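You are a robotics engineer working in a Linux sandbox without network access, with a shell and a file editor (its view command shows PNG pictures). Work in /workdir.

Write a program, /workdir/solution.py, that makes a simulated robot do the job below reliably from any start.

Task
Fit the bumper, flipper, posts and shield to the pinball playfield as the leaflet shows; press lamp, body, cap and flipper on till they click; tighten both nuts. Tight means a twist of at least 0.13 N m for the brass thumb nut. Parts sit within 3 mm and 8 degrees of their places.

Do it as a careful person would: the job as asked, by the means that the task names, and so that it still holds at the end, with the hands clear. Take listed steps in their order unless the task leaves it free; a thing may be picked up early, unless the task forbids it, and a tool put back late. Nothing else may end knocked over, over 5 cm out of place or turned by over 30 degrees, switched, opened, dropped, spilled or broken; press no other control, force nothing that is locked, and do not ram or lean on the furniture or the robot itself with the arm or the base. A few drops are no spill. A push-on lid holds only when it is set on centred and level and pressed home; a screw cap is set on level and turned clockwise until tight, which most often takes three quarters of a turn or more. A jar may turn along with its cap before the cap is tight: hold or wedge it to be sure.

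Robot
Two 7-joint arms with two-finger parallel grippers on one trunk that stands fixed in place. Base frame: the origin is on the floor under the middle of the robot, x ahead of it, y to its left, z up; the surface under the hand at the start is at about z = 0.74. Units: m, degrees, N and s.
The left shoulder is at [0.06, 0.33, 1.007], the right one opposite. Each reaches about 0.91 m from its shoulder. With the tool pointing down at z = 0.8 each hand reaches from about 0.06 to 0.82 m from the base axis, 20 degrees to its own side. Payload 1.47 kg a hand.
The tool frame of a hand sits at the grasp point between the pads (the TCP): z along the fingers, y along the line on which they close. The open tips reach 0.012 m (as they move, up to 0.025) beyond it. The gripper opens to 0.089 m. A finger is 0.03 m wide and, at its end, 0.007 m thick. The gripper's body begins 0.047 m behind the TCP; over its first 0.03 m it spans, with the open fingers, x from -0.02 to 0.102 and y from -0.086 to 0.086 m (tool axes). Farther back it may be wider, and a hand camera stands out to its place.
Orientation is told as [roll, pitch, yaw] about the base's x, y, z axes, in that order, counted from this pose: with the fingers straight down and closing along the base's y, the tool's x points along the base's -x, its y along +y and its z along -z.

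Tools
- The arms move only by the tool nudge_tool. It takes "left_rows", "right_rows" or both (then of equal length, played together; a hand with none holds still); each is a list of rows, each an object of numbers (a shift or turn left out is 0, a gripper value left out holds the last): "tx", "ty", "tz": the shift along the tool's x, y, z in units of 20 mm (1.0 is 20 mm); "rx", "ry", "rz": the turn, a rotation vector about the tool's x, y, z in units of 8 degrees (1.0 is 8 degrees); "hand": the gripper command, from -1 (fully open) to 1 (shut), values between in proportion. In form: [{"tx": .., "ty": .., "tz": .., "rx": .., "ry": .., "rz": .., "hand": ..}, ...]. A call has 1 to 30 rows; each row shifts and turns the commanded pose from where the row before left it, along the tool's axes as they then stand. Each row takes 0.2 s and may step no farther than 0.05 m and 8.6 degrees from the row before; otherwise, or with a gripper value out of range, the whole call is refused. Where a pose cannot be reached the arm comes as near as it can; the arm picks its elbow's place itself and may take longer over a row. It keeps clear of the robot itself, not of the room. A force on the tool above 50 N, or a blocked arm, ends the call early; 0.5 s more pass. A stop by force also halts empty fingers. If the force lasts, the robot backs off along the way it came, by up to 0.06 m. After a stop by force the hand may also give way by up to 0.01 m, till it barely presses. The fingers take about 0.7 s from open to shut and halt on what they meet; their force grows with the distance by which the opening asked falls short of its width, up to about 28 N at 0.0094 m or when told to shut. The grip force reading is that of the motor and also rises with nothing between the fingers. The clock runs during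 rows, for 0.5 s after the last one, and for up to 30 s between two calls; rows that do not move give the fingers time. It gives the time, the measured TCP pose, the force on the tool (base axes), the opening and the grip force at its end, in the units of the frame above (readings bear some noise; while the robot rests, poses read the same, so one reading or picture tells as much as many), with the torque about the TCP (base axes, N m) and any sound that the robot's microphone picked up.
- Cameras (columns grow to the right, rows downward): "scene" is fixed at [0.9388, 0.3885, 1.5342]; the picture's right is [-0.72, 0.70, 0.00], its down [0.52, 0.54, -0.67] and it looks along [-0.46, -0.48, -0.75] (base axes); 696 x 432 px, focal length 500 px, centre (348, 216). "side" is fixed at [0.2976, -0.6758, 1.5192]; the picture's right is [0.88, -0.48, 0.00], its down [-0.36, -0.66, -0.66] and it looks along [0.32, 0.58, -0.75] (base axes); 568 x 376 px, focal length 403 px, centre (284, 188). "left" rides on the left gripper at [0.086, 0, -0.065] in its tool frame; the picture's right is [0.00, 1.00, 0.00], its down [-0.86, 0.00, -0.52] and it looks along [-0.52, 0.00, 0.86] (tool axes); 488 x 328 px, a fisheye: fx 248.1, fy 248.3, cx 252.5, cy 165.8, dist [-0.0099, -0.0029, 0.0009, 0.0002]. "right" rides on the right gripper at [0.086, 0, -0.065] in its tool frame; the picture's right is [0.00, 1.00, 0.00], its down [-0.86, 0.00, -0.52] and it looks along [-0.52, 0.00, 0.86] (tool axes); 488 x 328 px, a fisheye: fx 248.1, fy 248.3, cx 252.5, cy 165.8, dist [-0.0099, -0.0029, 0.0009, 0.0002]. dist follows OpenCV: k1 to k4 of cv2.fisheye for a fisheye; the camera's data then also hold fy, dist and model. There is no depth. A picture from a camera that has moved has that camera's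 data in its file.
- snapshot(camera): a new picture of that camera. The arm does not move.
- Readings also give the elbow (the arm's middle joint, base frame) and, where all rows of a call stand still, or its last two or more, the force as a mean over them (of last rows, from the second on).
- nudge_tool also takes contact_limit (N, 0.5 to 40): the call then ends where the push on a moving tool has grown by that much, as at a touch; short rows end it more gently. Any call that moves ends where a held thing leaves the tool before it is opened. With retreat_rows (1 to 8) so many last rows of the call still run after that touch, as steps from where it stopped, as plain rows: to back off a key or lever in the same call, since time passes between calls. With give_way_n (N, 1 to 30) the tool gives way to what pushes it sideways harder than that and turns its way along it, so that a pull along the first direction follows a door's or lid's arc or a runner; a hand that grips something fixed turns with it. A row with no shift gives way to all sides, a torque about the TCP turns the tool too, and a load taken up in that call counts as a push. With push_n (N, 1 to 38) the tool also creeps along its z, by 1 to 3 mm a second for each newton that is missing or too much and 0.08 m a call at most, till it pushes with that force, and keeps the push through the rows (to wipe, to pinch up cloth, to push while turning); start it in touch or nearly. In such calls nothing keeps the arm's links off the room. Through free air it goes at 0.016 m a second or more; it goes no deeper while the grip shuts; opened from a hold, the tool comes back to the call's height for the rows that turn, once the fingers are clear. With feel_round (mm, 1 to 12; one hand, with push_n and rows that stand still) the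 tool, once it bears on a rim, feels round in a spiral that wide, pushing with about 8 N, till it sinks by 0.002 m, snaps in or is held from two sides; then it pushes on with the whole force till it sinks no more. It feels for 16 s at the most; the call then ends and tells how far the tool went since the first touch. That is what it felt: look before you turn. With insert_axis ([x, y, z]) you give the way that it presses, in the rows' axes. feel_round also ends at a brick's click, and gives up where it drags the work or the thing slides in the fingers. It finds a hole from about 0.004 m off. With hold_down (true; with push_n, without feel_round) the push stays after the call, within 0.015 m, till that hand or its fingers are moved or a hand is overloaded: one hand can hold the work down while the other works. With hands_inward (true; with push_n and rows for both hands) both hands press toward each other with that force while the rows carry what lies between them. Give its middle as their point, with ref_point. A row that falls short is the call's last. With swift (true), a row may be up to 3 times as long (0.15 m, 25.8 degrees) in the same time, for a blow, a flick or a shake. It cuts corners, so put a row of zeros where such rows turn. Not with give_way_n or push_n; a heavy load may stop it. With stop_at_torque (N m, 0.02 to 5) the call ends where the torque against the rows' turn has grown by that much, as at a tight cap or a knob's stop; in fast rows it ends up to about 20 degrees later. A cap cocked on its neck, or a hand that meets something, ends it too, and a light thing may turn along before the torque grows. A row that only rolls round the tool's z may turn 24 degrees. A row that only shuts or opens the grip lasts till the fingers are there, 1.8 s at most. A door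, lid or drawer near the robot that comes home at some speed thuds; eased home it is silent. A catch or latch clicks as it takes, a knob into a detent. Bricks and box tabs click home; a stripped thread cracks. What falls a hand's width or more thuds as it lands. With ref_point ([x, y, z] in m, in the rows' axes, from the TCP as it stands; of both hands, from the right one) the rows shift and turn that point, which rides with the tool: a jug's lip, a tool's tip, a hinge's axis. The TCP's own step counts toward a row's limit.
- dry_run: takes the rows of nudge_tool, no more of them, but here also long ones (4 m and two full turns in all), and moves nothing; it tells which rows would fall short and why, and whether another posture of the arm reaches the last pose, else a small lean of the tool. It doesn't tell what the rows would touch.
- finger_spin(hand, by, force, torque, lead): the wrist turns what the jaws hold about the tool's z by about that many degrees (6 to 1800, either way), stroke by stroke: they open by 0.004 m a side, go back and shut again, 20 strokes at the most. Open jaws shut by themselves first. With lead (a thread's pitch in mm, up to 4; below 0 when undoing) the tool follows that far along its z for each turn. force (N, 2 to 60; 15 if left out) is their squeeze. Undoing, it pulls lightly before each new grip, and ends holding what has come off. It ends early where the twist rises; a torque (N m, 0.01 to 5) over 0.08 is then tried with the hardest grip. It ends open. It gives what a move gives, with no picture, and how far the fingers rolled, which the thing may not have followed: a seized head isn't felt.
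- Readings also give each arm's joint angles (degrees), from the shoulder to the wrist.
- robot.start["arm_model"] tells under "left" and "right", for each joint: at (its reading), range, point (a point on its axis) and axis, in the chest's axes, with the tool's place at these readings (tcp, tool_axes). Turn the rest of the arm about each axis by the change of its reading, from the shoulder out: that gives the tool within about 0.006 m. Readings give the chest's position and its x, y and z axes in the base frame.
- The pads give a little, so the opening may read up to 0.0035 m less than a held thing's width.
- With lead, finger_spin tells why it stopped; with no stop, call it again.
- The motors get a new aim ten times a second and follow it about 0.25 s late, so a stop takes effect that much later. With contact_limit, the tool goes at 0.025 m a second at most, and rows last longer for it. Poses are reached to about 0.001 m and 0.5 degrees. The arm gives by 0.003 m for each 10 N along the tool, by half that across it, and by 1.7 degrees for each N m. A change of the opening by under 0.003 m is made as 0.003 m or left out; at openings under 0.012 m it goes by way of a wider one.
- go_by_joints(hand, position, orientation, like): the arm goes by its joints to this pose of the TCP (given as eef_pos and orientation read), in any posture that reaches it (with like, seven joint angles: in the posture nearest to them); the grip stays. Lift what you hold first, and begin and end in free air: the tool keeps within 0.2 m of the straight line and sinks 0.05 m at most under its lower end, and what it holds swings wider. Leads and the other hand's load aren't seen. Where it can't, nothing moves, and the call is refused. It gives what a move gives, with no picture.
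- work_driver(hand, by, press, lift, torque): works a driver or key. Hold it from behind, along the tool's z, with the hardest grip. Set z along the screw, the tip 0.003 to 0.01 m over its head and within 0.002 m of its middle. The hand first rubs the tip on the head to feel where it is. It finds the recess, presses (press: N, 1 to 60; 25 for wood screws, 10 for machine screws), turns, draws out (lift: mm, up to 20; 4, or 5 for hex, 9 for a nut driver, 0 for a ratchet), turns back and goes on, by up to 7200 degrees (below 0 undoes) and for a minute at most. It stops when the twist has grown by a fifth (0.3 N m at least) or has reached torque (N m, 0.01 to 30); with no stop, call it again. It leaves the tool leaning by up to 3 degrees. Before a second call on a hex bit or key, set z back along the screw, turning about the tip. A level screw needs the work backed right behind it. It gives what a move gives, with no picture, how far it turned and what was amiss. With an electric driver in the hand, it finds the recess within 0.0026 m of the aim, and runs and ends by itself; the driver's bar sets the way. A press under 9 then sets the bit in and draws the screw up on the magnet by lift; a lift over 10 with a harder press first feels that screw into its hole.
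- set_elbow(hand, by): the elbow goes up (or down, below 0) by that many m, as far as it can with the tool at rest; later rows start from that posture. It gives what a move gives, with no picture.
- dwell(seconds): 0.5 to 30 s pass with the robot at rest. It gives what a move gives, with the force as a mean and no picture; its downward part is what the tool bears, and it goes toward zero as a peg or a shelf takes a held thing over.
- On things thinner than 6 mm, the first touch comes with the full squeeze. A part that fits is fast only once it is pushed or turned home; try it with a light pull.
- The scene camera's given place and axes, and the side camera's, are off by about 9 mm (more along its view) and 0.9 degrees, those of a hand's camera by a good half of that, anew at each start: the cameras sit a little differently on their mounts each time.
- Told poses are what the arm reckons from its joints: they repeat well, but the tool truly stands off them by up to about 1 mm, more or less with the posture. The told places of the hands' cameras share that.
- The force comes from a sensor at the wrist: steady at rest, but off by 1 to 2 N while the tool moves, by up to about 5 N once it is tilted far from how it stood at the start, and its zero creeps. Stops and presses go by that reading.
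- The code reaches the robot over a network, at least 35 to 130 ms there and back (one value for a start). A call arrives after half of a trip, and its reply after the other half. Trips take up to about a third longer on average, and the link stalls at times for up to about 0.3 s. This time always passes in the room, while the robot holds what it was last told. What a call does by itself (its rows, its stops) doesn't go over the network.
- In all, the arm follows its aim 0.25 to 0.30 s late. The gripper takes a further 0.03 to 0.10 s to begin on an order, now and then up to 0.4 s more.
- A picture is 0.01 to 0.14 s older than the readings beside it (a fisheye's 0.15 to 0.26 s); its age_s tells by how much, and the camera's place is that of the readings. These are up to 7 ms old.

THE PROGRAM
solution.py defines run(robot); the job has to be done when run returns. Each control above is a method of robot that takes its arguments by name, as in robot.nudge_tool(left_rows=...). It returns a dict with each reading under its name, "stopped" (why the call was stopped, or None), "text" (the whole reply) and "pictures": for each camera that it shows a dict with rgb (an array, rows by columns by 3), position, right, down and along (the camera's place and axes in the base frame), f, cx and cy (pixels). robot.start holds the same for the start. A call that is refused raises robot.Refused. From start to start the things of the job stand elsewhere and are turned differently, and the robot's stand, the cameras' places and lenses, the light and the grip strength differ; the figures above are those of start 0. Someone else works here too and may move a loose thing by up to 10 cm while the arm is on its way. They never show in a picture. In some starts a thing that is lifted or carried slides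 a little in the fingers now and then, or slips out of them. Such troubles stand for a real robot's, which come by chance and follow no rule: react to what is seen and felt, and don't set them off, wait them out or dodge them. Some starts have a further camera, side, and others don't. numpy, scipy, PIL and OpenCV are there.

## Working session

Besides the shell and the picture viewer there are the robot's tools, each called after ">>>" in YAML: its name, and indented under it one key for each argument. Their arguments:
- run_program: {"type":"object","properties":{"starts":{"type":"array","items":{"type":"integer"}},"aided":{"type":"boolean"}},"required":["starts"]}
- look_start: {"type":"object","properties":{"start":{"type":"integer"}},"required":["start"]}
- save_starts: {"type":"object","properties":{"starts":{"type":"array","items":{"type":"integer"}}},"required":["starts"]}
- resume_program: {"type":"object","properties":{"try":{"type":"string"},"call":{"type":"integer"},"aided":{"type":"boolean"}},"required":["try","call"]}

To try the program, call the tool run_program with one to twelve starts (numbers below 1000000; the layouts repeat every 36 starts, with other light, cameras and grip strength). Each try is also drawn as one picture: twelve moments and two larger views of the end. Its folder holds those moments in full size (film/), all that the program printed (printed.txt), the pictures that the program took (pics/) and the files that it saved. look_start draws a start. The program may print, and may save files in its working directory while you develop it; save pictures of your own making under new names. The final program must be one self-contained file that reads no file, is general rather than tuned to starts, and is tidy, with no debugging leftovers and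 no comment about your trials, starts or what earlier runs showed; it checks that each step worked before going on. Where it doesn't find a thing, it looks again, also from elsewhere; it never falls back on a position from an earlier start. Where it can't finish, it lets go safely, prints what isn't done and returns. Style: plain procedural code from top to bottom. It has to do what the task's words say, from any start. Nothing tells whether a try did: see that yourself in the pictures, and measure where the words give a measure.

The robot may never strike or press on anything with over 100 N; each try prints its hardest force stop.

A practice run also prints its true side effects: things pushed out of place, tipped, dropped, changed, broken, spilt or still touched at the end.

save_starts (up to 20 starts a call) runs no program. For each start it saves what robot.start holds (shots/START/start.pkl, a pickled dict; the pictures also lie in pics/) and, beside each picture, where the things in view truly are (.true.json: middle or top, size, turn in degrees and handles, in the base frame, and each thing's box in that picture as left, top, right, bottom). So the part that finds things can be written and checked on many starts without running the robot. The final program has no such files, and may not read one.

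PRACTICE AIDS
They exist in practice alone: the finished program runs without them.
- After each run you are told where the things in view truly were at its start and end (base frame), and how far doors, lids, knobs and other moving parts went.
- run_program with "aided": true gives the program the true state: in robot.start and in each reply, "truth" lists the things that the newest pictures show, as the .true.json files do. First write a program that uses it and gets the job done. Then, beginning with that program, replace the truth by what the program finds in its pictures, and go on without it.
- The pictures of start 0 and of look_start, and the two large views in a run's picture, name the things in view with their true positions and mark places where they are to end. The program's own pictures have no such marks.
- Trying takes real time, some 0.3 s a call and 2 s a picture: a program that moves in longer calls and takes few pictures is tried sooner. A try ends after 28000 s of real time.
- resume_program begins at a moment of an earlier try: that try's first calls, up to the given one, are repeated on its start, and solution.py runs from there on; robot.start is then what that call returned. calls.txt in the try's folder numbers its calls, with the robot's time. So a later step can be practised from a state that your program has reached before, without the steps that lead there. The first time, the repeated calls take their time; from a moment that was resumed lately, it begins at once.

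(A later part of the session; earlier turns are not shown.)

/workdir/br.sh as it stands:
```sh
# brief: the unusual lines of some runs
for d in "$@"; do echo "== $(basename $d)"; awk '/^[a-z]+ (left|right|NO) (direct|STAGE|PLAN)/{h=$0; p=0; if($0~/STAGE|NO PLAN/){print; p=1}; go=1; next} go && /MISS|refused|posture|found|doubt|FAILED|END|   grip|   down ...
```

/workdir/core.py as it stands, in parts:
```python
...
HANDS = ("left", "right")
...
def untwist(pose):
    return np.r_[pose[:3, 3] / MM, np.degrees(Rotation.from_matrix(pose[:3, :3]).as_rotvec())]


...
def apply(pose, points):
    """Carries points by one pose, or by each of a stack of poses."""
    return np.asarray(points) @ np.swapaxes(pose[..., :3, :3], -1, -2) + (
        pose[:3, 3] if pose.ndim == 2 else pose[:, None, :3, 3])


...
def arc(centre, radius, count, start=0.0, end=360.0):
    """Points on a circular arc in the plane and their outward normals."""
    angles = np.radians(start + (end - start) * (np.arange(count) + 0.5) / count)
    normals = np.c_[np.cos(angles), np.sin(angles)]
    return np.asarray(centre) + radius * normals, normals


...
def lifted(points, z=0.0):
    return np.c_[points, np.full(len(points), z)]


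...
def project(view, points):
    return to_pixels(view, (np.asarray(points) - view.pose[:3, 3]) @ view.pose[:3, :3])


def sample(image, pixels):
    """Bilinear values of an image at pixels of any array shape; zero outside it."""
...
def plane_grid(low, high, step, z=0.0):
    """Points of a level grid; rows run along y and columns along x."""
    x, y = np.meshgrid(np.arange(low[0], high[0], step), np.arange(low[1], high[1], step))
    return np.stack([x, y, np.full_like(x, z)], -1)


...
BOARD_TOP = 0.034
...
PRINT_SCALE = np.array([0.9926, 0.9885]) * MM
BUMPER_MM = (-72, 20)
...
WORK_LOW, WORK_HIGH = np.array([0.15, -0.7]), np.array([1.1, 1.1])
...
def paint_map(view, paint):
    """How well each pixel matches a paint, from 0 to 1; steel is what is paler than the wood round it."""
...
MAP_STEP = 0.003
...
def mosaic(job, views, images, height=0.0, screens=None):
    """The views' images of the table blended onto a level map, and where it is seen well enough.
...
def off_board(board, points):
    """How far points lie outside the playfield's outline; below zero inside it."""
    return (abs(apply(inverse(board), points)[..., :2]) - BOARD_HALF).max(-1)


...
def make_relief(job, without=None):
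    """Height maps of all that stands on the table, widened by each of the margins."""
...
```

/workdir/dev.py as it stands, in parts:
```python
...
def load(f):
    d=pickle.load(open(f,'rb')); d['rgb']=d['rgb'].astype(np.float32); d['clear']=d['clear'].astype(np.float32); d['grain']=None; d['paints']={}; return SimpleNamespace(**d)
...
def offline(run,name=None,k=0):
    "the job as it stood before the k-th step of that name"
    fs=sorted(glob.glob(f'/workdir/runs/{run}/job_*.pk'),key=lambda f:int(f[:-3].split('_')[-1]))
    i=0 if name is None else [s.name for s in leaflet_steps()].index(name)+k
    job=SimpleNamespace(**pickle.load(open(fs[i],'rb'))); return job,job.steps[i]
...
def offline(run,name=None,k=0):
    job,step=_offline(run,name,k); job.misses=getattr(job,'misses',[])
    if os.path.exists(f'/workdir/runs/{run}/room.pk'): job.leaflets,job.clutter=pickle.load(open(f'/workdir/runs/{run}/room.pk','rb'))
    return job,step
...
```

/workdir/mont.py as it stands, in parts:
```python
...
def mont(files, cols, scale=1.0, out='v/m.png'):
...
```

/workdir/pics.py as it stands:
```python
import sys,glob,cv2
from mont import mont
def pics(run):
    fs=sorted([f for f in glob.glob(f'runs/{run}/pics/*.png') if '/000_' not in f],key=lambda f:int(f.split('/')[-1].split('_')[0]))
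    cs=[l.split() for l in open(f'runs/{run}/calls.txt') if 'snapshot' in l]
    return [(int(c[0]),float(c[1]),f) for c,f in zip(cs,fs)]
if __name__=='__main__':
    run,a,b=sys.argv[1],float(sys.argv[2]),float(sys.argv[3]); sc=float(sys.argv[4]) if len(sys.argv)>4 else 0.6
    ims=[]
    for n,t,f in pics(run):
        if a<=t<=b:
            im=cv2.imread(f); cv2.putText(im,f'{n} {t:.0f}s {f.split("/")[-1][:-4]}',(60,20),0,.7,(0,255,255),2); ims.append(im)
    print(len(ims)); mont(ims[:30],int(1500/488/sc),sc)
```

>>> run_program:
  starts: [104,121,140,146,151,158,163,169,172,175,178,184]
  aided: true

```text
start 104: the program ran to its end; ended at 960 s after 605 calls; force stops 0; side effects: none; picture: runs/026_start104/film.png
truly, at the start (base frame, m): pinball playfield piece middle [0.634, -0.01, 0.775], turned 173.0 degrees; skirt spring middle [0.59, 0.376, 0.744], turned 21.0 degrees; yellow bumper skirt middle [0.564, 0.307, 0.748], turned -41.0 degrees; kicker ring middle [0.752, 0.227, 0.759], turned -5.0 degrees; green star post middle [0.607, -0.279, 0.752], turned 73.0 degrees; green star post middle [0.821, -0.383, 0.752], turned -176.0 degrees; green star post middle [0.521, -0.305, 0.752], turned -134.0 degrees; orange slingshot shield middle [0.647, -0.172, 0.759], turned -124.0 degrees; orange bumper lamp middle [0.499, 0.218, 0.746], turned 94.0 degrees; white bumper body middle [0.922, 0.208, 0.755], turned -178.0 degrees; red bumper cap middle [0.581, 0.166, 0.75], turned -82.0 degrees; flipper bat middle [0.731, -0.265, 0.751], turned -86.0 degrees; brass thumb nut middle [0.576, -0.165, 0.746], turned 18.0 degrees; brass thumb nut middle [0.447, -0.172, 0.746], turned 161.0 degrees
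truly, at the end (base frame, m): pinball playfield piece middle [0.633, -0.01, 0.775], turned 173.0 degrees; skirt spring middle [0.701, -0.039, 0.778], turned 14.0 degrees; yellow bumper skirt middle [0.702, -0.039, 0.785], turned -32.0 degrees; kicker ring middle [0.701, -0.039, 0.782], turned -7.0 degrees; green star post middle [0.567, -0.061, 0.786], turned 104.0 degrees; green star post middle [0.518, -0.059, 0.786], turned -93.0 degrees; green star post middle [0.529, -0.016, 0.786], turned -96.0 degrees; orange slingshot shield middle [0.545, -0.04, 0.799], turned 173.0 degrees; orange bumper lamp middle [0.702, -0.039, 0.812], turned -82.0 degrees; white bumper body middle [0.702, -0.039, 0.811], turned -154.0 degrees; red bumper cap middle [0.702, -0.039, 0.83], turned -103.0 degrees; flipper bat middle [0.573, 0.043, 0.787], turned 173.0 degrees; brass thumb nut middle [0.518, -0.059, 0.807], turned 22.0 degrees; brass thumb nut middle [0.529, -0.016, 0.807], turned 149.0 degrees
All parts are fitted.

start 121: the program ran to its end; ended at 957 s after 603 calls; force stops 0; side effects: none; picture: runs/026_start121/film.png
truly, at the start (base frame, m): pinball playfield piece middle [0.675, -0.056, 0.775], turned -96.0 degrees; skirt spring middle [0.515, 0.204, 0.744], turned 136.0 degrees; yellow bumper skirt middle [0.528, -0.016, 0.748], turned -40.0 degrees; kicker ring middle [0.566, 0.169, 0.753], turned -99.0 degrees; green star post middle [0.732, -0.434, 0.752], turned -36.0 degrees; green star post middle [0.635, -0.381, 0.752], turned -41.0 degrees; green star post middle [0.543, -0.102, 0.752], turned 170.0 degrees; orange slingshot shield middle [0.601, -0.251, 0.759], turned -98.0 degrees; orange bumper lamp middle [0.818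, -0.071, 0.746], turned 117.0 degrees; white bumper body middle [0.675, 0.235, 0.755], turned 129.0 degrees; red bumper cap middle [0.745, 0.322, 0.75], turned -108.0 degrees; flipper bat middle [0.475, -0.22, 0.751], turned -43.0 degrees; brass thumb nut middle [0.831, -0.38, 0.746], turned 173.0 degrees; brass thumb nut middle [0.658, -0.301, 0.746], turned 96.0 degrees; round oak rest middle [0.606, -0.258, 0.749], turned -98.0 degrees
truly, at the end (base frame, m): pinball playfield piece middle [0.674, -0.056, 0.775], turned -96.0 degrees; yellow bumper skirt middle [0.701, 0.013, 0.785], turned -32.0 degrees; kicker ring middle [0.703, 0.013, 0.782], turned 84.0 degrees; green star post middle [0.723, -0.171, 0.786], turned -12.0 degrees; green star post middle [0.68, -0.16, 0.786], turned 178.0 degrees; orange slingshot shield middle [0.704, -0.144, 0.799], turned -96.0 degrees; white bumper body middle [0.701, 0.013, 0.811], turned 122.0 degrees; red bumper cap middle [0.701, 0.013, 0.83], turned -69.0 degrees; flipper bat middle [0.62, -0.117, 0.787], turned -94.0 degrees; brass thumb nut middle [0.723, -0.171, 0.807], turned 148.0 degrees; brass thumb nut middle [0.68, -0.16, 0.807], turned 115.0 degrees
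All parts are fitted.

start 140: the program ran to its end; ended at 1477 s after 841 calls; force stops 0; side effects: none; picture: runs/026_start140/film.png
truly, at the start (base frame, m): pinball playfield piece middle [0.634, -0.01, 0.775], turned 173.0 degrees; skirt spring middle [0.59, 0.376, 0.744], turned 21.0 degrees; yellow bumper skirt middle [0.564, 0.307, 0.748], turned -41.0 degrees; kicker ring middle [0.752, 0.227, 0.759], turned -5.0 degrees; green star post middle [0.607, -0.279, 0.752], turned 73.0 degrees; green star post middle [0.821, -0.383, 0.752], turned -176.0 degrees; green star post middle [0.521, -0.305, 0.752], turned -134.0 degrees; orange slingshot shield middle [0.647, -0.172, 0.759], turned -124.0 degrees; orange bumper lamp middle [0.499, 0.218, 0.746], turned 94.0 degrees; white bumper body middle [0.922, 0.208, 0.755], turned -178.0 degrees; red bumper cap middle [0.581, 0.166, 0.75], turned -82.0 degrees; flipper bat middle [0.731, -0.265, 0.751], turned -86.0 degrees; brass thumb nut middle [0.576, -0.165, 0.746], turned 18.0 degrees; brass thumb nut middle [0.447, -0.172, 0.746], turned 161.0 degrees; round oak rest middle [0.648, -0.18, 0.749], turned -124.0 degrees
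truly, at the end (base frame, m): pinball playfield piece middle [0.598, -0.015, 0.775], turned 178.0 degrees; skirt spring middle [0.669, -0.038, 0.778], turned 20.0 degrees; yellow bumper skirt middle [0.669, -0.037, 0.785], turned -26.0 degrees; kicker ring middle [0.67, -0.039, 0.782], turned -2.0 degrees; green star post middle [0.537, -0.071, 0.786], turned 101.0 degrees; green star post middle [0.488, -0.073, 0.786], turned 78.0 degrees; green star post middle [0.495, -0.029, 0.786], turned -106.0 degrees; orange slingshot shield middle [0.513, -0.052, 0.799], turned 178.0 degrees; orange bumper lamp middle [0.669, -0.038, 0.812], turned -61.0 degrees; white bumper body middle [0.922, 0.208, 0.755], turned -178.0 degrees; red bumper cap middle [0.669, -0.038, 0.829], turned -99.0 degrees; flipper bat middle [0.533, 0.033, 0.787], turned 179.0 degrees; brass thumb nut middle [0.488, -0.073, 0.807], turned 59.0 degrees; brass thumb nut middle [0.495, -0.03, 0.807], turned 154.0 degrees
Not done: body, cap

start 146: the program ran to its end; ended at 924 s after 604 calls; force stops 0; side effects: none; picture: runs/026_start146/film.png
truly, at the start (base frame, m): pinball playfield piece middle [0.666, -0.028, 0.775], turned -90.0 degrees; skirt spring middle [0.566, 0.237, 0.744], turned -98.0 degrees; yellow bumper skirt middle [0.49, 0.14, 0.748], turned 148.0 degrees; kicker ring middle [0.651, 0.369, 0.753], turned -156.0 degrees; green star post middle [0.493, 0.001, 0.752], turned -126.0 degrees; green star post middle [0.826, -0.21, 0.752], turned -134.0 degrees; green star post middle [0.585, -0.352, 0.752], turned 96.0 degrees; orange slingshot shield middle [0.756, -0.269, 0.759], turned -69.0 degrees; orange bumper lamp middle [0.538,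 0.316, 0.746], turned -89.0 degrees; white bumper body middle [0.499, -0.121, 0.755], turned -9.0 degrees; red bumper cap middle [0.586, 0.153, 0.75], turned -173.0 degrees; flipper bat middle [0.644, -0.229, 0.751], turned -145.0 degrees; brass thumb nut middle [0.549, -0.235, 0.746], turned 95.0 degrees; brass thumb nut middle [0.717, -0.355, 0.746], turned 104.0 degrees; round oak rest middle [0.764, -0.272, 0.749], turned -69.0 degrees; drilled oak block middle [0.722, 0.227, 0.749], turned -85.0 degrees
truly, at the end (base frame, m): pinball playfield piece middle [0.664, -0.028, 0.775], turned -91.0 degrees; skirt spring middle [0.684, 0.043, 0.778], turned -119.0 degrees; yellow bumper skirt middle [0.684, 0.044, 0.785], turned 147.0 degrees; kicker ring middle [0.683, 0.043, 0.782], turned 89.0 degrees; green star post middle [0.721, -0.087, 0.786], turned -126.0 degrees; green star post middle [0.724, -0.137, 0.786], turned -134.0 degrees; green star post middle [0.681, -0.131, 0.786], turned 108.0 degrees; orange slingshot shield middle [0.704, -0.112, 0.799], turned -91.0 degrees; orange bumper lamp middle [0.685, 0.043, 0.812], turned 90.0 degrees; white bumper body middle [0.685, 0.043, 0.811], turned 5.0 degrees; red bumper cap middle [0.685, 0.043, 0.83], turned -129.0 degrees; flipper bat middle [0.617, -0.094, 0.787], turned -91.0 degrees; brass thumb nut middle [0.725, -0.137, 0.807], turned 60.0 degrees; brass thumb nut middle [0.681, -0.131, 0.807], turned 100.0 degrees; red player middle [0.474, 0.57, 0.75], turned -85.0 degrees; red player middle [0.554, 0.577, 0.75], turned -85.0 degrees
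All parts are fitted.

start 151: the program ran to its end; ended at 823 s after 560 calls; force stops 0; side effects: none; picture: runs/026_start151/film.png
truly, at the start (base frame, m): pinball playfield piece middle [0.672, -0.077, 0.775], turned -93.0 degrees; skirt spring middle [0.588, 0.121, 0.744], turned 80.0 degrees; yellow bumper skirt middle [0.703, 0.3, 0.748], turned 134.0 degrees; kicker ring middle [0.669, 0.148, 0.753], turned -57.0 degrees; green star post middle [0.532, 0.017, 0.752], turned -109.0 degrees; green star post middle [0.781, -0.07, 0.752], turned -88.0 degrees; green star post middle [0.666, -0.342, 0.752], turned -149.0 degrees; orange slingshot shield middle [0.74, -0.293, 0.759], turned -95.0 degrees; orange bumper lamp middle [0.675, 0.228, 0.746], turned 78.0 degrees; white bumper body middle [0.558, 0.208, 0.755], turned -77.0 degrees; red bumper cap middle [0.81, -0.011, 0.75], turned 173.0 degrees; flipper bat middle [0.517, -0.067, 0.751], turned 35.0 degrees; brass thumb nut middle [0.813, -0.324, 0.746], turned -87.0 degrees; brass thumb nut middle [0.602, -0.301, 0.746], turned 128.0 degrees; round oak rest middle [0.745, -0.3, 0.749], turned -95.0 degrees
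truly, at the end (base frame, m): pinball playfield piece middle [0.671, -0.078, 0.775], turned -93.0 degrees; skirt spring middle [0.695, -0.007, 0.778], turned 77.0 degrees; yellow bumper skirt middle [0.695, -0.007, 0.785], turned 100.0 degrees; kicker ring middle [0.695, -0.007, 0.782], turned 87.0 degrees; green star post middle [0.726, -0.139, 0.786], turned -111.0 degrees; green star post middle [0.727, -0.189, 0.786], turned -62.0 degrees; green star post middle [0.683, -0.181, 0.786], turned -137.0 degrees; orange slingshot shield middle [0.706, -0.163, 0.799], turned -93.0 degrees; orange bumper lamp middle [0.695, -0.007, 0.812], turned 87.0 degrees; white bumper body middle [0.695, -0.007, 0.811], turned -96.0 degrees; red bumper cap middle [0.695, -0.007, 0.83], turned -160.0 degrees; flipper bat middle [0.621, -0.141, 0.787], turned -93.0 degrees; brass thumb nut middle [0.726, -0.189, 0.807], turned -110.0 degrees; brass thumb nut middle [0.683, -0.181, 0.807], turned 118.0 degrees
All parts are fitted.

start 158: the program ran to its end; ended at 991 s after 600 calls; force stops 0; side effects: none; picture: runs/026_start158/film.png
truly, at the start (base frame, m): pinball playfield piece middle [0.632, -0.111, 0.775], turned -102.0 degrees; skirt spring middle [0.519, 0.029, 0.744], turned 149.0 degrees; yellow bumper skirt middle [0.663, 0.176, 0.748], turned -69.0 degrees; kicker ring middle [0.759, 0.09, 0.759], turned 161.0 degrees; green star post middle [0.759, -0.218, 0.752], turned -25.0 degrees; green star post middle [0.531, -0.494, 0.752], turned 167.0 degrees; green star post middle [0.45, -0.328, 0.752], turned -136.0 degrees; orange slingshot shield middle [0.678, -0.386, 0.759], turned -87.0 degrees; orange bumper lamp middle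 [0.6, 0.254, 0.746], turned 171.0 degrees; white bumper body middle [0.494, -0.033, 0.755], turned -36.0 degrees; red bumper cap middle [0.59, 0.092, 0.75], turned -153.0 degrees; flipper bat middle [0.477, -0.2, 0.751], turned -85.0 degrees; brass thumb nut middle [0.612, -0.373, 0.746], turned -79.0 degrees; brass thumb nut middle [0.578, -0.282, 0.746], turned -109.0 degrees; round oak rest middle [0.685, -0.392, 0.749], turned -87.0 degrees
truly, at the end (base frame, m): pinball playfield piece middle [0.631, -0.111, 0.775], turned -102.0 degrees; yellow bumper skirt middle [0.666, -0.045, 0.785], turned -81.0 degrees; kicker ring middle [0.664, -0.044, 0.782], turned 78.0 degrees; green star post middle [0.669, -0.229, 0.786], turned -67.0 degrees; green star post middle [0.675, -0.18, 0.786], turned -161.0 degrees; green star post middle [0.627, -0.214, 0.786], turned -117.0 degrees; orange slingshot shield middle [0.652, -0.201, 0.799], turned -103.0 degrees; orange bumper lamp middle [0.665, -0.045, 0.812], turned 78.0 degrees; white bumper body middle [0.665, -0.045, 0.811], turned -49.0 degrees; red bumper cap middle [0.665, -0.045, 0.83], turned 165.0 degrees; flipper bat middle [0.572, -0.165, 0.787], turned -102.0 degrees; brass thumb nut middle [0.627, -0.214, 0.807], turned -80.0 degrees; brass thumb nut middle [0.669, -0.229, 0.807], turned 143.0 degrees
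All parts are fitted.

start 163: the program ran to its end; ended at 1049 s after 682 calls; force stops 0; side effects: none; picture: runs/026_start163/film.png
truly, at the start (base frame, m): pinball playfield piece middle [0.604, -0.04, 0.775], turned -108.0 degrees; skirt spring middle [0.543, 0.222, 0.744], turned -31.0 degrees; yellow bumper skirt middle [0.459, -0.002, 0.748], turned -66.0 degrees; kicker ring middle [0.626, 0.175, 0.753], turned 47.0 degrees; green star post middle [0.498, 0.083, 0.752], turned 0.0 degrees; green star post middle [0.444, -0.186, 0.752], turned 126.0 degrees; green star post middle [0.396, -0.181, 0.752], turned 132.0 degrees; orange slingshot shield middle [0.566, -0.257, 0.759], turned -106.0 degrees; orange bumper lamp middle [0.82, 0.05, 0.746], turned 73.0 degrees; white bumper body middle [0.558, 0.3, 0.755], turned -24.0 degrees; red bumper cap middle [0.689, 0.296, 0.75], turned 71.0 degrees; flipper bat middle [0.376, -0.303, 0.751], turned -99.0 degrees; brass thumb nut middle [0.432, -0.368, 0.746], turned 45.0 degrees; brass thumb nut middle [0.654, -0.303, 0.746], turned -155.0 degrees; round oak rest middle [0.57, -0.264, 0.749], turned -106.0 degrees; drilled oak block middle [0.759, 0.181, 0.749], turned -104.0 degrees
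truly, at the end (base frame, m): pinball playfield piece middle [0.603, -0.04, 0.775], turned -108.0 degrees; skirt spring middle [0.645, 0.022, 0.778], turned -53.0 degrees; yellow bumper skirt middle [0.645, 0.022, 0.785], turned -89.0 degrees; kicker ring middle [0.644, 0.022, 0.782], turned 72.0 degrees; green star post middle [0.64, -0.114, 0.786], turned -3.0 degrees; green star post middle [0.588, -0.143, 0.786], turned 124.0 degrees; green star post middle [0.628, -0.163, 0.786], turned 114.0 degrees; orange slingshot shield middle [0.614, -0.132, 0.799], turned -109.0 degrees; orange bumper lamp middle [0.645, 0.022, 0.812], turned 45.0 degrees; white bumper body middle [0.645, 0.022, 0.811], turned -57.0 degrees; red bumper cap middle [0.645, 0.022, 0.83], turned -22.0 degrees; flipper bat middle [0.539, -0.088, 0.787], turned -109.0 degrees; brass thumb nut middle [0.628, -0.162, 0.807], turned 11.0 degrees; brass thumb nut middle [0.588, -0.143, 0.807], turned -178.0 degrees
All parts are fitted.

start 169: the program ran to its end; ended at 1411 s after 946 calls; force stops 0; side effects: none; picture: runs/026_start169/film.png
truly, at the start (base frame, m): pinball playfield piece middle [0.672, -0.131, 0.775], turned 75.0 degrees; skirt spring middle [0.536, -0.042, 0.744], turned 141.0 degrees; yellow bumper skirt middle [0.57, 0.211, 0.748], turned 47.0 degrees; kicker ring middle [0.776, 0.222, 0.762], turned -81.0 degrees; green star post middle [0.488, -0.215, 0.752], turned -52.0 degrees; green star post middle [0.685, -0.328, 0.752], turned 141.0 degrees; green star post middle [0.609, -0.466, 0.752], turned 19.0 degrees; orange slingshot shield middle [0.595, -0.321, 0.759], turned -95.0 degrees; orange bumper lamp middle [0.537, 0.134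, 0.746], turned 115.0 degrees; white bumper body middle [0.652, 0.099, 0.755], turned 180.0 degrees; red bumper cap middle [0.524, 0.072, 0.75], turned -105.0 degrees; flipper bat middle [0.488, -0.418, 0.751], turned -80.0 degrees; brass thumb nut middle [0.71, -0.467, 0.746], turned 42.0 degrees; brass thumb nut middle [0.617, -0.39, 0.746], turned 67.0 degrees; round oak rest middle [0.6, -0.328, 0.749], turned -95.0 degrees; drilled oak block middle [0.799, 0.162, 0.749], turned -101.0 degrees
truly, at the end (base frame, m): pinball playfield piece middle [0.67, -0.094, 0.775], turned 75.0 degrees; skirt spring middle [0.632, -0.158, 0.778], turned 127.0 degrees; yellow bumper skirt middle [0.632, -0.159, 0.785], turned 1.0 degrees; kicker ring middle [0.632, -0.159, 0.782], turned -106.0 degrees; green star post middle [0.56, -0.329, 0.747], turned 77.0 degrees; green star post middle [0.68, 0.008, 0.786], turned -161.0 degrees; green star post middle [0.63, -0.023, 0.786], turned 64.0 degrees; orange slingshot shield middle [0.653, -0.004, 0.799], turned 74.0 degrees; orange bumper lamp middle [0.631, -0.158, 0.812], turned 136.0 degrees; white bumper body middle [0.631, -0.158, 0.811], turned 144.0 degrees; red bumper cap middle [0.631, -0.158, 0.83], turned -135.0 degrees; flipper bat middle [0.732, -0.043, 0.787], turned 75.0 degrees; brass thumb nut middle [0.68, 0.009, 0.807], turned 55.0 degrees; brass thumb nut middle [0.639, 0.026, 0.807], turned -135.0 degrees
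Not done: post

start 172: the program ran to its end; ended at 1129 s after 700 calls; force stops 0; side effects: none; picture: runs/026_start172/film.png
truly, at the start (base frame, m): pinball playfield piece middle [0.716, -0.041, 0.775], turned -86.0 degrees; skirt spring middle [0.565, 0.226, 0.744], turned 88.0 degrees; yellow bumper skirt middle [0.537, 0.145, 0.748], turned -93.0 degrees; kicker ring middle [0.642, 0.351, 0.753], turned 53.0 degrees; green star post middle [0.563, -0.293, 0.752], turned -100.0 degrees; green star post middle [0.493, -0.102, 0.752], turned -83.0 degrees; green star post middle [0.925, -0.286, 0.752], turned -159.0 degrees; orange slingshot shield middle [0.746, -0.274, 0.759], turned -90.0 degrees; orange bumper lamp middle [0.506, 0.212, 0.746], turned -96.0 degrees; white bumper body middle [0.513, 0.01, 0.755], turned 16.0 degrees; red bumper cap middle [0.631, 0.172, 0.75], turned 95.0 degrees; flipper bat middle [0.467, -0.335, 0.751], turned 143.0 degrees; brass thumb nut middle [0.721, -0.385, 0.746], turned -149.0 degrees; brass thumb nut middle [0.55, -0.082, 0.746], turned -164.0 degrees; round oak rest middle [0.752, -0.28, 0.749], turned -90.0 degrees
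truly, at the end (base frame, m): pinball playfield piece middle [0.714, -0.042, 0.775], turned -87.0 degrees; yellow bumper skirt middle [0.73, 0.031, 0.785], turned -135.0 degrees; kicker ring middle [0.728, 0.031, 0.782], turned 93.0 degrees; green star post middle [0.736, -0.144, 0.786], turned -127.0 degrees; green star post middle [0.775, -0.098, 0.786], turned 129.0 degrees; green star post middle [0.781, -0.147, 0.786], turned -82.0 degrees; orange slingshot shield middle [0.758, -0.124, 0.799], turned -87.0 degrees; white bumper body middle [0.73, 0.031, 0.811], turned 20.0 degrees; red bumper cap middle [0.73, 0.031, 0.83], turned 83.0 degrees; flipper bat middle [0.671, -0.11, 0.787], turned -87.0 degrees; brass thumb nut middle [0.737, -0.143, 0.807], turned -178.0 degrees; brass thumb nut middle [0.781, -0.147, 0.807], turned -150.0 degrees; red player middle [0.526, 0.59, 0.75], turned -91.0 degrees
All parts are fitted.

start 175: the program ran to its end; ended at 1108 s after 663 calls; force stops 0; side effects: none; picture: runs/026_start175/film.png
truly, at the start (base frame, m): pinball playfield piece middle [0.521, 0.388, 0.775], turned -47.0 degrees; skirt spring middle [0.654, 0.476, 0.744], turned -72.0 degrees; yellow bumper skirt middle [0.316, 0.526, 0.748], turned -145.0 degrees; kicker ring middle [0.576, 0.744, 0.753], turned 91.0 degrees; green star post middle [0.406, 0.329, 0.752], turned 142.0 degrees; green star post middle [0.398, 0.256, 0.752], turned 56.0 degrees; green star post middle [0.622, 0.125, 0.752], turned -40.0 degrees; orange slingshot shield middle [0.696, 0.232, 0.759], turned -52.0 degrees; orange bumper lamp middle [0.597, 0.566, 0.746], turned 164.0 degrees; white bumper body middle [0.324, 0.372, 0.755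], turned 107.0 degrees; red bumper cap middle [0.282, 0.629, 0.75], turned -12.0 degrees; flipper bat middle [0.542, 0.115, 0.751], turned -66.0 degrees; brass thumb nut middle [0.799, 0.24, 0.746], turned -77.0 degrees; brass thumb nut middle [0.654, 0.068, 0.746], turned -156.0 degrees; drilled oak block middle [0.454, 0.659, 0.749], turned -51.0 degrees
truly, at the end (base frame, m): pinball playfield piece middle [0.519, 0.386, 0.775], turned -47.0 degrees; skirt spring middle [0.485, 0.452, 0.778], turned -45.0 degrees; yellow bumper skirt middle [0.485, 0.453, 0.785], turned -162.0 degrees; kicker ring middle [0.484, 0.452, 0.782], turned -46.0 degrees; green star post middle [0.638, 0.35, 0.786], turned 125.0 degrees; green star post middle [0.602, 0.324, 0.786], turned 69.0 degrees; green star post middle [0.601, 0.383, 0.786], turned -26.0 degrees; orange slingshot shield middle [0.606, 0.353, 0.799], turned -47.0 degrees; orange bumper lamp middle [0.484, 0.453, 0.812], turned 88.0 degrees; white bumper body middle [0.484, 0.453, 0.811], turned 105.0 degrees; red bumper cap middle [0.484, 0.453, 0.83], turned -57.0 degrees; flipper bat middle [0.53, 0.307, 0.787], turned -46.0 degrees; brass thumb nut middle [0.638, 0.35, 0.807], turned -70.0 degrees; brass thumb nut middle [0.602, 0.324, 0.807], turned -165.0 degrees; drilled oak block middle [0.454, 0.659, 0.749], turned -51.0 degrees; cracked player middle [0.194, 0.761, 0.75], turned -51.0 degrees
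All parts are fitted.

start 178: the program ran to its end; ended at 973 s after 641 calls; force stops 0; side effects: none; picture: runs/026_start178/film.png
truly, at the start (base frame, m): pinball playfield piece middle [0.603, 0.201, 0.775], turned -81.0 degrees; skirt spring middle [0.468, 0.551, 0.744], turned -56.0 degrees; yellow bumper skirt middle [0.591, 0.601, 0.748], turned 177.0 degrees; kicker ring middle [0.726, 0.359, 0.753], turned -135.0 degrees; green star post middle [0.757, 0.119, 0.752], turned -9.0 degrees; green star post middle [0.732, 0.254, 0.752], turned -34.0 degrees; green star post middle [0.454, 0.204, 0.752], turned -78.0 degrees; orange slingshot shield middle [0.758, 0.008, 0.759], turned -63.0 degrees; orange bumper lamp middle [0.418, 0.572, 0.746], turned -174.0 degrees; white bumper body middle [0.565, 0.482, 0.755], turned -146.0 degrees; red bumper cap middle [0.47, 0.417, 0.75], turned -65.0 degrees; flipper bat middle [0.555, -0.03, 0.751], turned -72.0 degrees; brass thumb nut middle [0.618, -0.051, 0.746], turned 22.0 degrees; brass thumb nut middle [0.476, 0.043, 0.746], turned 68.0 degrees; round oak rest middle [0.766, 0.006, 0.749], turned -63.0 degrees; drilled oak block middle [0.657, 0.477, 0.749], turned -81.0 degrees
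truly, at the end (base frame, m): pinball playfield piece middle [0.601, 0.2, 0.775], turned -82.0 degrees; yellow bumper skirt middle [0.611, 0.274, 0.785], turned 155.0 degrees; kicker ring middle [0.611, 0.273, 0.782], turned 98.0 degrees; green star post middle [0.678, 0.101, 0.786], turned -16.0 degrees; green star post middle [0.633, 0.101, 0.786], turned -26.0 degrees; green star post middle [0.667, 0.15, 0.786], turned -85.0 degrees; orange slingshot shield middle [0.652, 0.122, 0.799], turned -82.0 degrees; orange bumper lamp middle [0.611, 0.274, 0.812], turned 83.0 degrees; white bumper body middle [0.611, 0.274, 0.811], turned 132.0 degrees; red bumper cap middle [0.611, 0.274, 0.83], turned -86.0 degrees; flipper bat middle [0.565, 0.128, 0.787], turned -82.0 degrees; brass thumb nut middle [0.678, 0.101, 0.807], turned 26.0 degrees; brass thumb nut middle [0.633, 0.101, 0.807], turned 24.0 degrees; cracked player middle [0.483, 0.696, 0.75], turned -81.0 degrees; red player middle [0.386, 0.803, 0.75], turned -81.0 degrees
All parts are fitted.

start 184: the program ran to its end; ended at 6780 s after 2529 calls; force stops 0; side effects: none; picture: runs/026_start184/film.png
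truly, at the start (base frame, m): pinball playfield piece middle [0.539, 0.176, 0.775], turned 101.0 degrees; skirt spring middle [0.425, 0.137, 0.744], turned 110.0 degrees; yellow bumper skirt middle [0.446, 0.373, 0.748], turned -177.0 degrees; kicker ring middle [0.685, 0.439, 0.753], turned 115.0 degrees; green star post middle [0.755, 0.095, 0.752], turned 0.0 degrees; green star post middle [0.693, 0.045, 0.752], turned 58.0 degrees; green star post middle [0.602, -0.109, 0.752], turned -47.0 degrees; orange slingshot shield middle [0.783, -0.031, 0.759], turned -82.0 degrees; orange bumper lamp middle [0.778, 0.4, 0.746], turned -36.0 degrees; white bumper body middle [0.697, 0.166, 0.755], turned 153.0 degrees; red bumper cap middle [0.615, 0.528, 0.75], turned 65.0 degrees; flipper bat middle [0.669, -0.032, 0.751], turned -139.0 degrees; brass thumb nut middle [0.436, -0.03, 0.746], turned 127.0 degrees; brass thumb nut middle [0.477, -0.136, 0.746], turned -12.0 degrees; round oak rest middle [0.79, -0.037, 0.749], turned -82.0 degrees
truly, at the end (base frame, m): pinball playfield piece middle [0.537, 0.178, 0.775], turned 101.0 degrees; skirt spring middle [0.425, 0.137, 0.744], turned 110.0 degrees; yellow bumper skirt middle [0.446, 0.373, 0.748], turned -177.0 degrees; kicker ring middle [0.685, 0.439, 0.753], turned 115.0 degrees; green star post middle [0.755, 0.095, 0.752], turned 0.0 degrees; green star post middle [0.501, 0.274, 0.786], turned 24.0 degrees; green star post middle [0.47, 0.223, 0.786], turned 10.0 degrees; orange slingshot shield middle [0.481, 0.251, 0.799], turned 101.0 degrees; orange bumper lamp middle [0.778, 0.4, 0.746], turned -36.0 degrees; white bumper body middle [0.531, 0.103, 0.811], turned 134.0 degrees; red bumper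 cap middle [0.615, 0.528, 0.75], turned 65.0 degrees; flipper bat middle [0.57, 0.251, 0.787], turned 101.0 degrees; brass thumb nut middle [0.456, 0.272, 0.807], turned 15.0 degrees; brass thumb nut middle [0.5, 0.274, 0.807], turned 12.0 degrees; cracked player middle [0.476, 0.663, 0.75], turned -81.0 degrees; red player middle [0.379, 0.769, 0.75], turned -81.0 degrees
Not done: spring, skirt, ring, lamp, cap, post, shield
```

```bash
cd /workdir && head -32 runs/026_start184/log.txt | cut -c1-130; echo; head -20 runs/026_start140/log.txt | cut -c1-130;  N=16 sh br.sh runs/026_start140; N=30 sh br.sh runs/026_start169
```

```text
board 0.6297
calib left 6 [-1.9 -2.  -0.8 -0.1  0.1 -0.8]
calib right 6 [-1.6 -0.9  2.8  0.4  0.3  0.1]
   doubt skirt 0.07 [0.798 0.152 0.747] 0
   doubt skirt 0.15 [ 0.425 -0.042  0.747] 0
   doubt skirt 0.08 [0.642 0.129 0.747] 0
   doubt skirt 0.15 [ 0.425 -0.042  0.747] 0
   doubt skirt 0.08 [0.642 0.129 0.747] 0
   found shield 0.52 [ 0.79  -0.038  0.761] 0 
   found body 0.65 [0.697 0.165 0.764] 0 
   found flipper 0.74 [ 0.667 -0.036  0.76 ] 0 
   found post 0.52 [0.693 0.044 0.755] 0 
   found post 0.51 [ 0.602 -0.11   0.755] 0 
   found post 0.49 [0.755 0.094 0.755] 0 
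   found nut 0.77 [ 0.477 -0.137  0.75 ] 0 
   found nut 0.72 [ 0.435 -0.031  0.75 ] 0 
   doubt ring 0.25 [0.93  0.042 0.774] 33
   doubt ring 0.21 [0.842 0.025 0.764] 56
   doubt ring 0.27 [0.88  0.068 0.774] 38
   doubt ring 0.2 [ 0.921 -0.005  0.764] 57
   doubt ring 0.27 [0.88  0.068 0.774] 38
   doubt ring 0.22 [0.879 0.068 0.774] 37
   doubt ring 0.27 [0.88  0.068 0.774] 38
   doubt ring 0.22 [0.879 0.068 0.774] 37
   found ring 0.27 [0.88  0.068 0.774] 38 
   found spring 0.38 [0.425 0.136 0.744] 0 
spring NO PLAN t 244.7 n 108
   found spring 0.57 [0.425 0.137 0.744] 0 true [ 0.2 -0.2  0. ] tilt 0
spring NO PLAN t 290.9 n 122
   found spring 0.58 [0.425 0.136 0.745] 0 true [-0.2  1.2 -0.1] tilt 0
spring NO PLAN t 315.6 n 136
   found spring 0.54 [0.425 0.137 0.745] 0 true [ 0.   0.1 -0.1] tilt 0

board 0.7739
calib left 6 [-1.1  5.6  7.2 -0.2  0.1 -0.1]
calib right 6 [-2.7  3.6 -5.9 -0.1  0.2  0. ]
   found cap 0.87 [0.58  0.166 0.756] 0 
   found skirt 0.81 [0.563 0.307 0.747] 0 
   found shield 0.71 [ 0.649 -0.181  0.761] 0 
   found body 0.47 [0.92  0.209 0.764] 0 
   found flipper 0.8 [ 0.732 -0.269  0.76 ] 0 
   found post 0.53 [ 0.607 -0.28   0.755] 0 
   found post 0.47 [ 0.521 -0.305  0.755] 0 
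   found post 0.44 [ 0.821 -0.384  0.755] 0 
   found nut 0.79 [ 0.576 -0.166  0.75 ] 0 
   found nut 0.7 [ 0.448 -0.173  0.75 ] 0 
   found lamp 0.43 [0.499 0.214 0.746] 90 
   doubt ring 0.6 [0.751 0.216 0.774] 35
   doubt ring 0.15 [0.733 0.511 0.764] 60
   found ring 0.56 [0.751 0.216 0.774] 35 
   found spring 0.47 [0.589 0.377 0.745] 0 
spring left direct c5.4 w21/35 az-30 t10 > az-37 t10 tilt 0>0 t 137.2 n 78
   resight 0.72 [ 0. -0.  0. -0.  0.  0.]
== 026_start140
lamp right direct c6.3 w13/27 az-90 t-0 > az98 t90 tilt 90>0 t 244.5 n 149
 feel [-71.4 18.5 23.8] F [-1.2 0.9 0.5] op 0.0124 
body NO PLAN t 301.9 n 185
 found body 0.84 [0.921 0.209 0.764] 0 true [1. -1. -0.4] tilt 0
body NO PLAN t 320.2 n 196
 found body 0.82 [0.921 0.209 0.764] 0 true [1. -1. -0.5] tilt 0
body NO PLAN t 357.1 n 216
 found body 0.83 [0.921 0.209 0.764] 0 true [1.2 -1. -0.5] tilt 0
body NO PLAN t 390.9 n 236
 found body 0.83 [0.921 0.209 0.764] 0 true [1.1 -0.9 -0.6] tilt 0
body NO PLAN t 427.7 n 256
 found body 0.83 [0.921 0.209 0.764] 0 true [0.9 -1.1 -0.5] tilt 0
body NO PLAN t 463.6 n 276
 found body 0.82 [0.921 0.209 0.764] 0 true [0.9 -1. -0.5] tilt 0
body NO PLAN t 500.6 n 296
 found body 0.82 [0.921 0.209 0.764] 0 true [1.3 -1. -0.5] tilt 0
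== 026_start169
lamp left STAGE c4.7 w13/27 az-66 t-28 > az45 t-29 tilt 90>90 t 238.6 n 156
 found lamp 0.61 [0.526 0.172 0.746] 90 true [0.3 -0.3 0.4] tilt 90
lamp left direct c5.4 w13/27 az-134 t64 > az90 t-26 tilt 90>0 t 288.9 n 187
 top [-71.8 19.4 50.6] F [-0.1 -0.2 0.4] op 0.0 T
body right direct c1.7 w48/62 az30 t10 > az14 t10 tilt 0>0 t 356.7 n 235
 MISS False 0.0619
 found body 0.8 [0.597 0.151 0.764] 0 true [-0.3 0.5 -0.4] tilt 0
body right direct c1.7 w48/62 az45 t10 > az14 t10 tilt 0>0 t 383.1 n 252
 top [-72.2 20.2 52.8] F [-0.3 0. 0.5] op 0.0363 T
flipper right direct c3.9 w77/88 az-140 t10 > az14 t10 tilt 0>0 t 482.7 n 324
 top [95.9 -45.9 26.3] F [-0.6 0.1 0.4] op 0.0 T
post left direct c1.9 w15/29 az-45 t-0 > az-31 t-0 tilt 0>0 t 599.9 n 411
 !! 423 ['heard: thud', 'stopped in row 8 (left hand): the held thing left the tool
 MISS False 0.0
 doubt post 0.35 [0.561 -0.326 0.748] 90
 found post 0.47 [0.56 -0.325 0.748] 90 true [-0.8 -1.5 -0.5] tilt 94
post NO PLAN t 663.1 n 455
 found post 0.5 [0.56 -0.325 0.749] 90 true [-1. -1.5 -0.5] tilt 94
post NO PLAN t 706.8 n 482
 found post 0.5 [0.56 -0.325 0.749] 90 true [-1.1 -1.5 -0.5] tilt 94
post NO PLAN t 727.8 n 496
 found post 0.49 [0.56 -0.326 0.748] 90 true [-0.5 -1.5 -0.5] tilt 94
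post NO PLAN t 747.6 n 510
 found post 0.49 [0.56 -0.326 0.749] 90 true [-0.8 -1.5 -0.3] tilt 94
post NO PLAN t 769.2 n 524
 found post 0.49 [0.56 -0.325 0.749] 90 true [-1. -1.5 -0.5] tilt 94
post NO PLAN t 791.3 n 538
 found post 0.5 [0.56 -0.326 0.749] 90 true [-0.8 -1.5 -0.3] tilt 94
post NO PLAN t 812.0 n 552
 found post 0.51 [0.56 -0.325 0.748] 90 true [-0.5 -1.5 -0.5] tilt 94
```

```bash
cd /workdir && cat > t68.py <<'EOF'
from replay import *
run=sys.argv[1]
job,step=offline(run); vs=[load(f) for f in sorted(glob.glob(f'runs/{run}/*_survey.pkl'))]
table=job.table; job.table=np.ones_like(table); parts=job.parts; job.parts=[]
rgb,_=mosaic(job,vs,(v.rgb for v in vs)); wood,_=mosaic(job,vs,(paint_map(v,'wood') for v in vs))
job.parts=parts; rel=cv2.resize(make_relief(job)[0],table.shape[::-1],interpolation=cv2.INTER_NEAREST)
print([untwist(l).round() for l in job.leaflets])
g=lambda a:cv2.cvtColor(np.uint8(np.clip(a,0,1)*255),cv2.COLOR_GRAY2BGR)
mont([np.uint8(rgb.clip(0,255))[...,::-1],g(wood),g(table),g(np.sqrt((rel-0.7399)/0.1))],4,0.9)
for v in vs[6:10]:
    h=cv2.cvtColor(v.rgb,cv2.COLOR_RGB2HSV)[100:180,100:400].reshape(-1,3); print(v.hand,np.median(h,0))
EOF
python3 t68.py 026_start184
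```

```text
[]
left [104.46    0.286 151.   ]
left [ 80.526   0.203 168.   ]
left [ 57.5     0.155 170.   ]
left [ 54.      0.171 128.   ]
```

View /workdir/v/m.png

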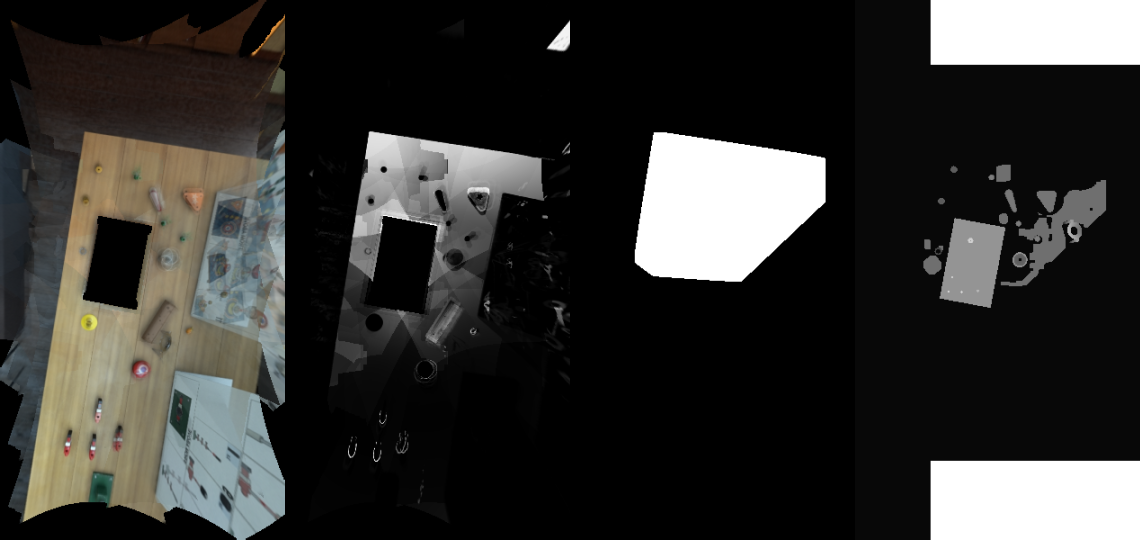

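```bash
cd /workdir && cat > t69.py <<'EOF'
from replay import *
rows=[]
def col(v,board,pts,q=50):
    px=project(v,apply(board,lifted(pts*PRINT_SCALE))); ok=sample(v.clear,px)>0.9
    return np.percentile(sample(v.rgb,px)[ok],q,axis=0) if ok.sum()>10 else np.full(3,np.nan)
for d in sorted(glob.glob('runs/02[1-6]_*')):
    fs=sorted(glob.glob(d+'/*_survey.pkl'))
    if not fs: continue
    vs=[load(f) for f in fs]; b=vs[0].board
    for h in HANDS:
        V=[v for v in vs if v.hand==h][:6]
        cream=np.array([col(v,b,arc(BUMPER_MM,46.5,72)[0]) for v in V]); r=cream/cream[:,1:2]
        W=[]
        for v in V:
            P=apply(b,plane_grid((-.25,-.2),(.25,.2),0.01,-BOARD_TOP)).reshape(-1,3); P=P[(off_board(b,P)>0.04)&(P[:,0]>b[0,3]-0.13)&(P[:,0]<b[0,3]+0.15)]
            px=project(v,P); W.append(sample(v.rgb,px)[sample(v.clear,px)>0.9])
        W=np.vstack(W)+1; w=np.median(W/W[:,1:2],0)
        rows.append((d[6:].replace('_start','/')+h[0],np.nanmedian(r,0),np.nanstd(r,0),w,np.nanmedian(cream[:,1])))
C=np.array([r[1] for r in rows]); W=np.array([r[3] for r in rows]); ref=np.median(C,0)
hs=lambda w:cv2.cvtColor(np.float32(w)[None],cv2.COLOR_RGB2HSV)[0]
print(len(rows),'cream ref',ref,'sd',C.std(0),'within',np.median([r[2] for r in rows],0),'level',np.percentile([r[4] for r in rows],(0,50,100)))
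print('wood',np.median(W,0),W.std(0))
for k in (0,0.5,1,1.2):
    X=W*(ref/C)**k; print(k,'sd',X.std(0),'hue',np.percentile(hs(X)[:,0],(0,5,50,95,100)),'sat',np.percentile(hs(X)[:,1],(0,5,50,95,100)))
for i in np.argsort(-abs(hs(W)[:,0]-33))[:5]: print(rows[i][0],C[i],hs(W)[i,:2],hs(W*ref/C)[i,:2])
EOF
python3 t69.py
```

```text
100 cream ref [1.043 1.    0.968] sd [0.043 0.    0.025] within [0.023 0.    0.019] level [165.156 226.223 253.936]
wood [1.223 1.    0.742] [0.043 0.    0.019]
0 sd [0.043 0.    0.019] hue [27.335 29.573 31.866 35.824 48.01 ] sat [0.265 0.327 0.393 0.438 0.472]
0.5 sd [0.034 0.    0.014] hue [28.807 29.352 32.085 36.293 43.148] sat [0.32  0.354 0.393 0.429 0.446]
1 sd [0.041 0.    0.014] hue [27.478 28.916 32.158 38.971 57.071] sat [0.325 0.354 0.392 0.423 0.436]
1.2 sd [0.046 0.    0.015] hue [26.938 28.737 32.039 40.277 63.423] sat [0.328 0.351 0.395 0.425 0.436]
26/184l [0.923 1.    1.   ] [48.01   0.265] [33.768  0.371]
21/16r [1.115 1.    0.939] [27.335  0.472] [30.494  0.418]
23/6r [1.083 1.    0.966] [27.968  0.434] [30.51   0.411]
26/163l [0.954 1.    1.01 ] [37.999  0.327] [31.45  0.41]
24/50l [1.006 1.    0.955] [37.711  0.365] [33.701  0.379]
```

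```bash
cd /workdir && cat > t70.py <<'EOF'
from replay import *
rows=[]
for d in sorted(glob.glob('runs/02[1-6]_*')):
    fs=sorted(glob.glob(d+'/*_survey.pkl'))
    if not fs: continue
    vs=[load(f) for f in fs]; b=vs[0].board
    job=SimpleNamespace(board=b,leaflets=[],parts=[],table=np.ones(plane_grid(WORK_LOW,WORK_HIGH,MAP_STEP).shape[:2],np.uint8))
    for h in HANDS:
        V=[v for v in vs if v.hand==h][:6]
        colours,seen=mosaic(job,V,(v.rgb for v in V))
        wood=colours[seen&(abs(off_board(b,plane_grid(WORK_LOW,WORK_HIGH,MAP_STEP))-0.05)<0.03)]+1
        rows.append((d[6:].replace('_start','/')+h[0],np.median(wood/wood[:,1:2],0),len(wood)))
W=np.array([r[1] for r in rows]); print(np.median(W,0),W.std(0),W.min(0),W.max(0),min(r[2] for r in rows), 'L-R corr',np.corrcoef(W[::2,0],W[1::2,0])[0,1])
for i in np.argsort(-abs(np.log(W/np.median(W,0))).sum(1))[:8]: print(rows[i][0],W[i])
EOF
python3 t70.py; cat t41.py t36.py | head -40; ls runs/026_start140/mid* runs/026_start169/mid* | head -20 | tr '\n' ' '
```

```text
[1.214 1.    0.753] [0.043 0.    0.02 ] [1.037 1.    0.716] [1.335 1.    0.805] 7956 L-R corr 0.22598246159500887
26/184l [1.037 1.    0.805]
21/16r [1.335 1.    0.72 ]
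26/151r [1.139 1.    0.793]
26/163l [1.126 1.    0.784]
24/49r [1.137 1.    0.791]
23/18l [1.301 1.    0.721]
24/49l [1.142 1.    0.791]
22/35l [1.291 1.    0.718]
from dev import *
def desc(pl):
    if pl is None: return 'NONE'
    f=lambda a:f"az{heading(a[:,0]):.0f} t{np.degrees(np.arcsin(a[2,0])):.0f} r{np.degrees(np.arcsin(a[2,1])):.0f}"
    return f"{'direct' if pl.direct else 'rough' if pl.hold.rough else 'stage'} {pl.arm.name[0]} c{pl.cost:.1f} w{pl.hold.width*1e3:.0f}/{pl.hold.opening*1e3:.0f} skew{(heading(pl.start[:,0])-heading((pl.start@pl.hold.tool)[:,1])+45)%90-45:.0f} {f(pl.start@pl.hold.tool)} -> {f(pl.goal@pl.hold.tool)} tilt {tilt_of(pl.goal):.0f}"
if __name__=='__main__':
  for a in sys.argv[1:]:
    run,name=a.split(':'); job,step=offline(run,name); t=time.time()
    print(a,desc(plan_step(job,step,loose_parts(job,name))),f'{time.time()-t:.0f}s',flush=True)
from dev import *
ims=[]
for a in sys.argv[1:]:
    run,name=a.split(':'); job,step=offline(run,name); r=make_relief(job)[0]
    im=cv2.applyColorMap(np.uint8(np.clip(((r-0.74)/0.27).clip(0)**0.5,0,1)*255),cv2.COLORMAP_VIRIDIS)
    px=lambda p:tuple(np.int32((np.array(p[:2])-WORK_LOW)/MM).tolist())
    for p in loose_parts(job,name): cv2.circle(im,px(middle_of(p)),50,(0,0,255),2)
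    for arm in job.arms.values(): cv2.circle(im,px(arm.shoulder),750,(255,255,255),1)
    im=im[150:1350,200:900][::-1,::-1].transpose(1,0,2); im=cv2.resize(im,None,fx=.5,fy=.5,interpolation=cv2.INTER_AREA); label(im,a); ims.append(im)
mont(ims,2)
runs/026_start140/mid_185.pk runs/026_start140/mid_196.pk runs/026_start140/mid_216.pk runs/026_start140/mid_236.pk runs/026_start140/mid_256.pk runs/026_start140/mid_276.pk runs/026_start140/mid_296.pk runs/026_start140/mid_304.pk runs/026_start140/mid_312.pk runs/026_start140/mid_320.pk runs/026_start140/mid_328.pk runs/026_start140/mid_336.pk runs/026_start140/mid_344.pk runs/026_start140/mid_352.pk runs/026_start169/mid_156.pk runs/026_start169/mid_252.pk runs/026_start169/mid_455.pk runs/026_start169/mid_482.pk runs/026_start169/mid_496.pk runs/026_start169/mid_510.pk 
```

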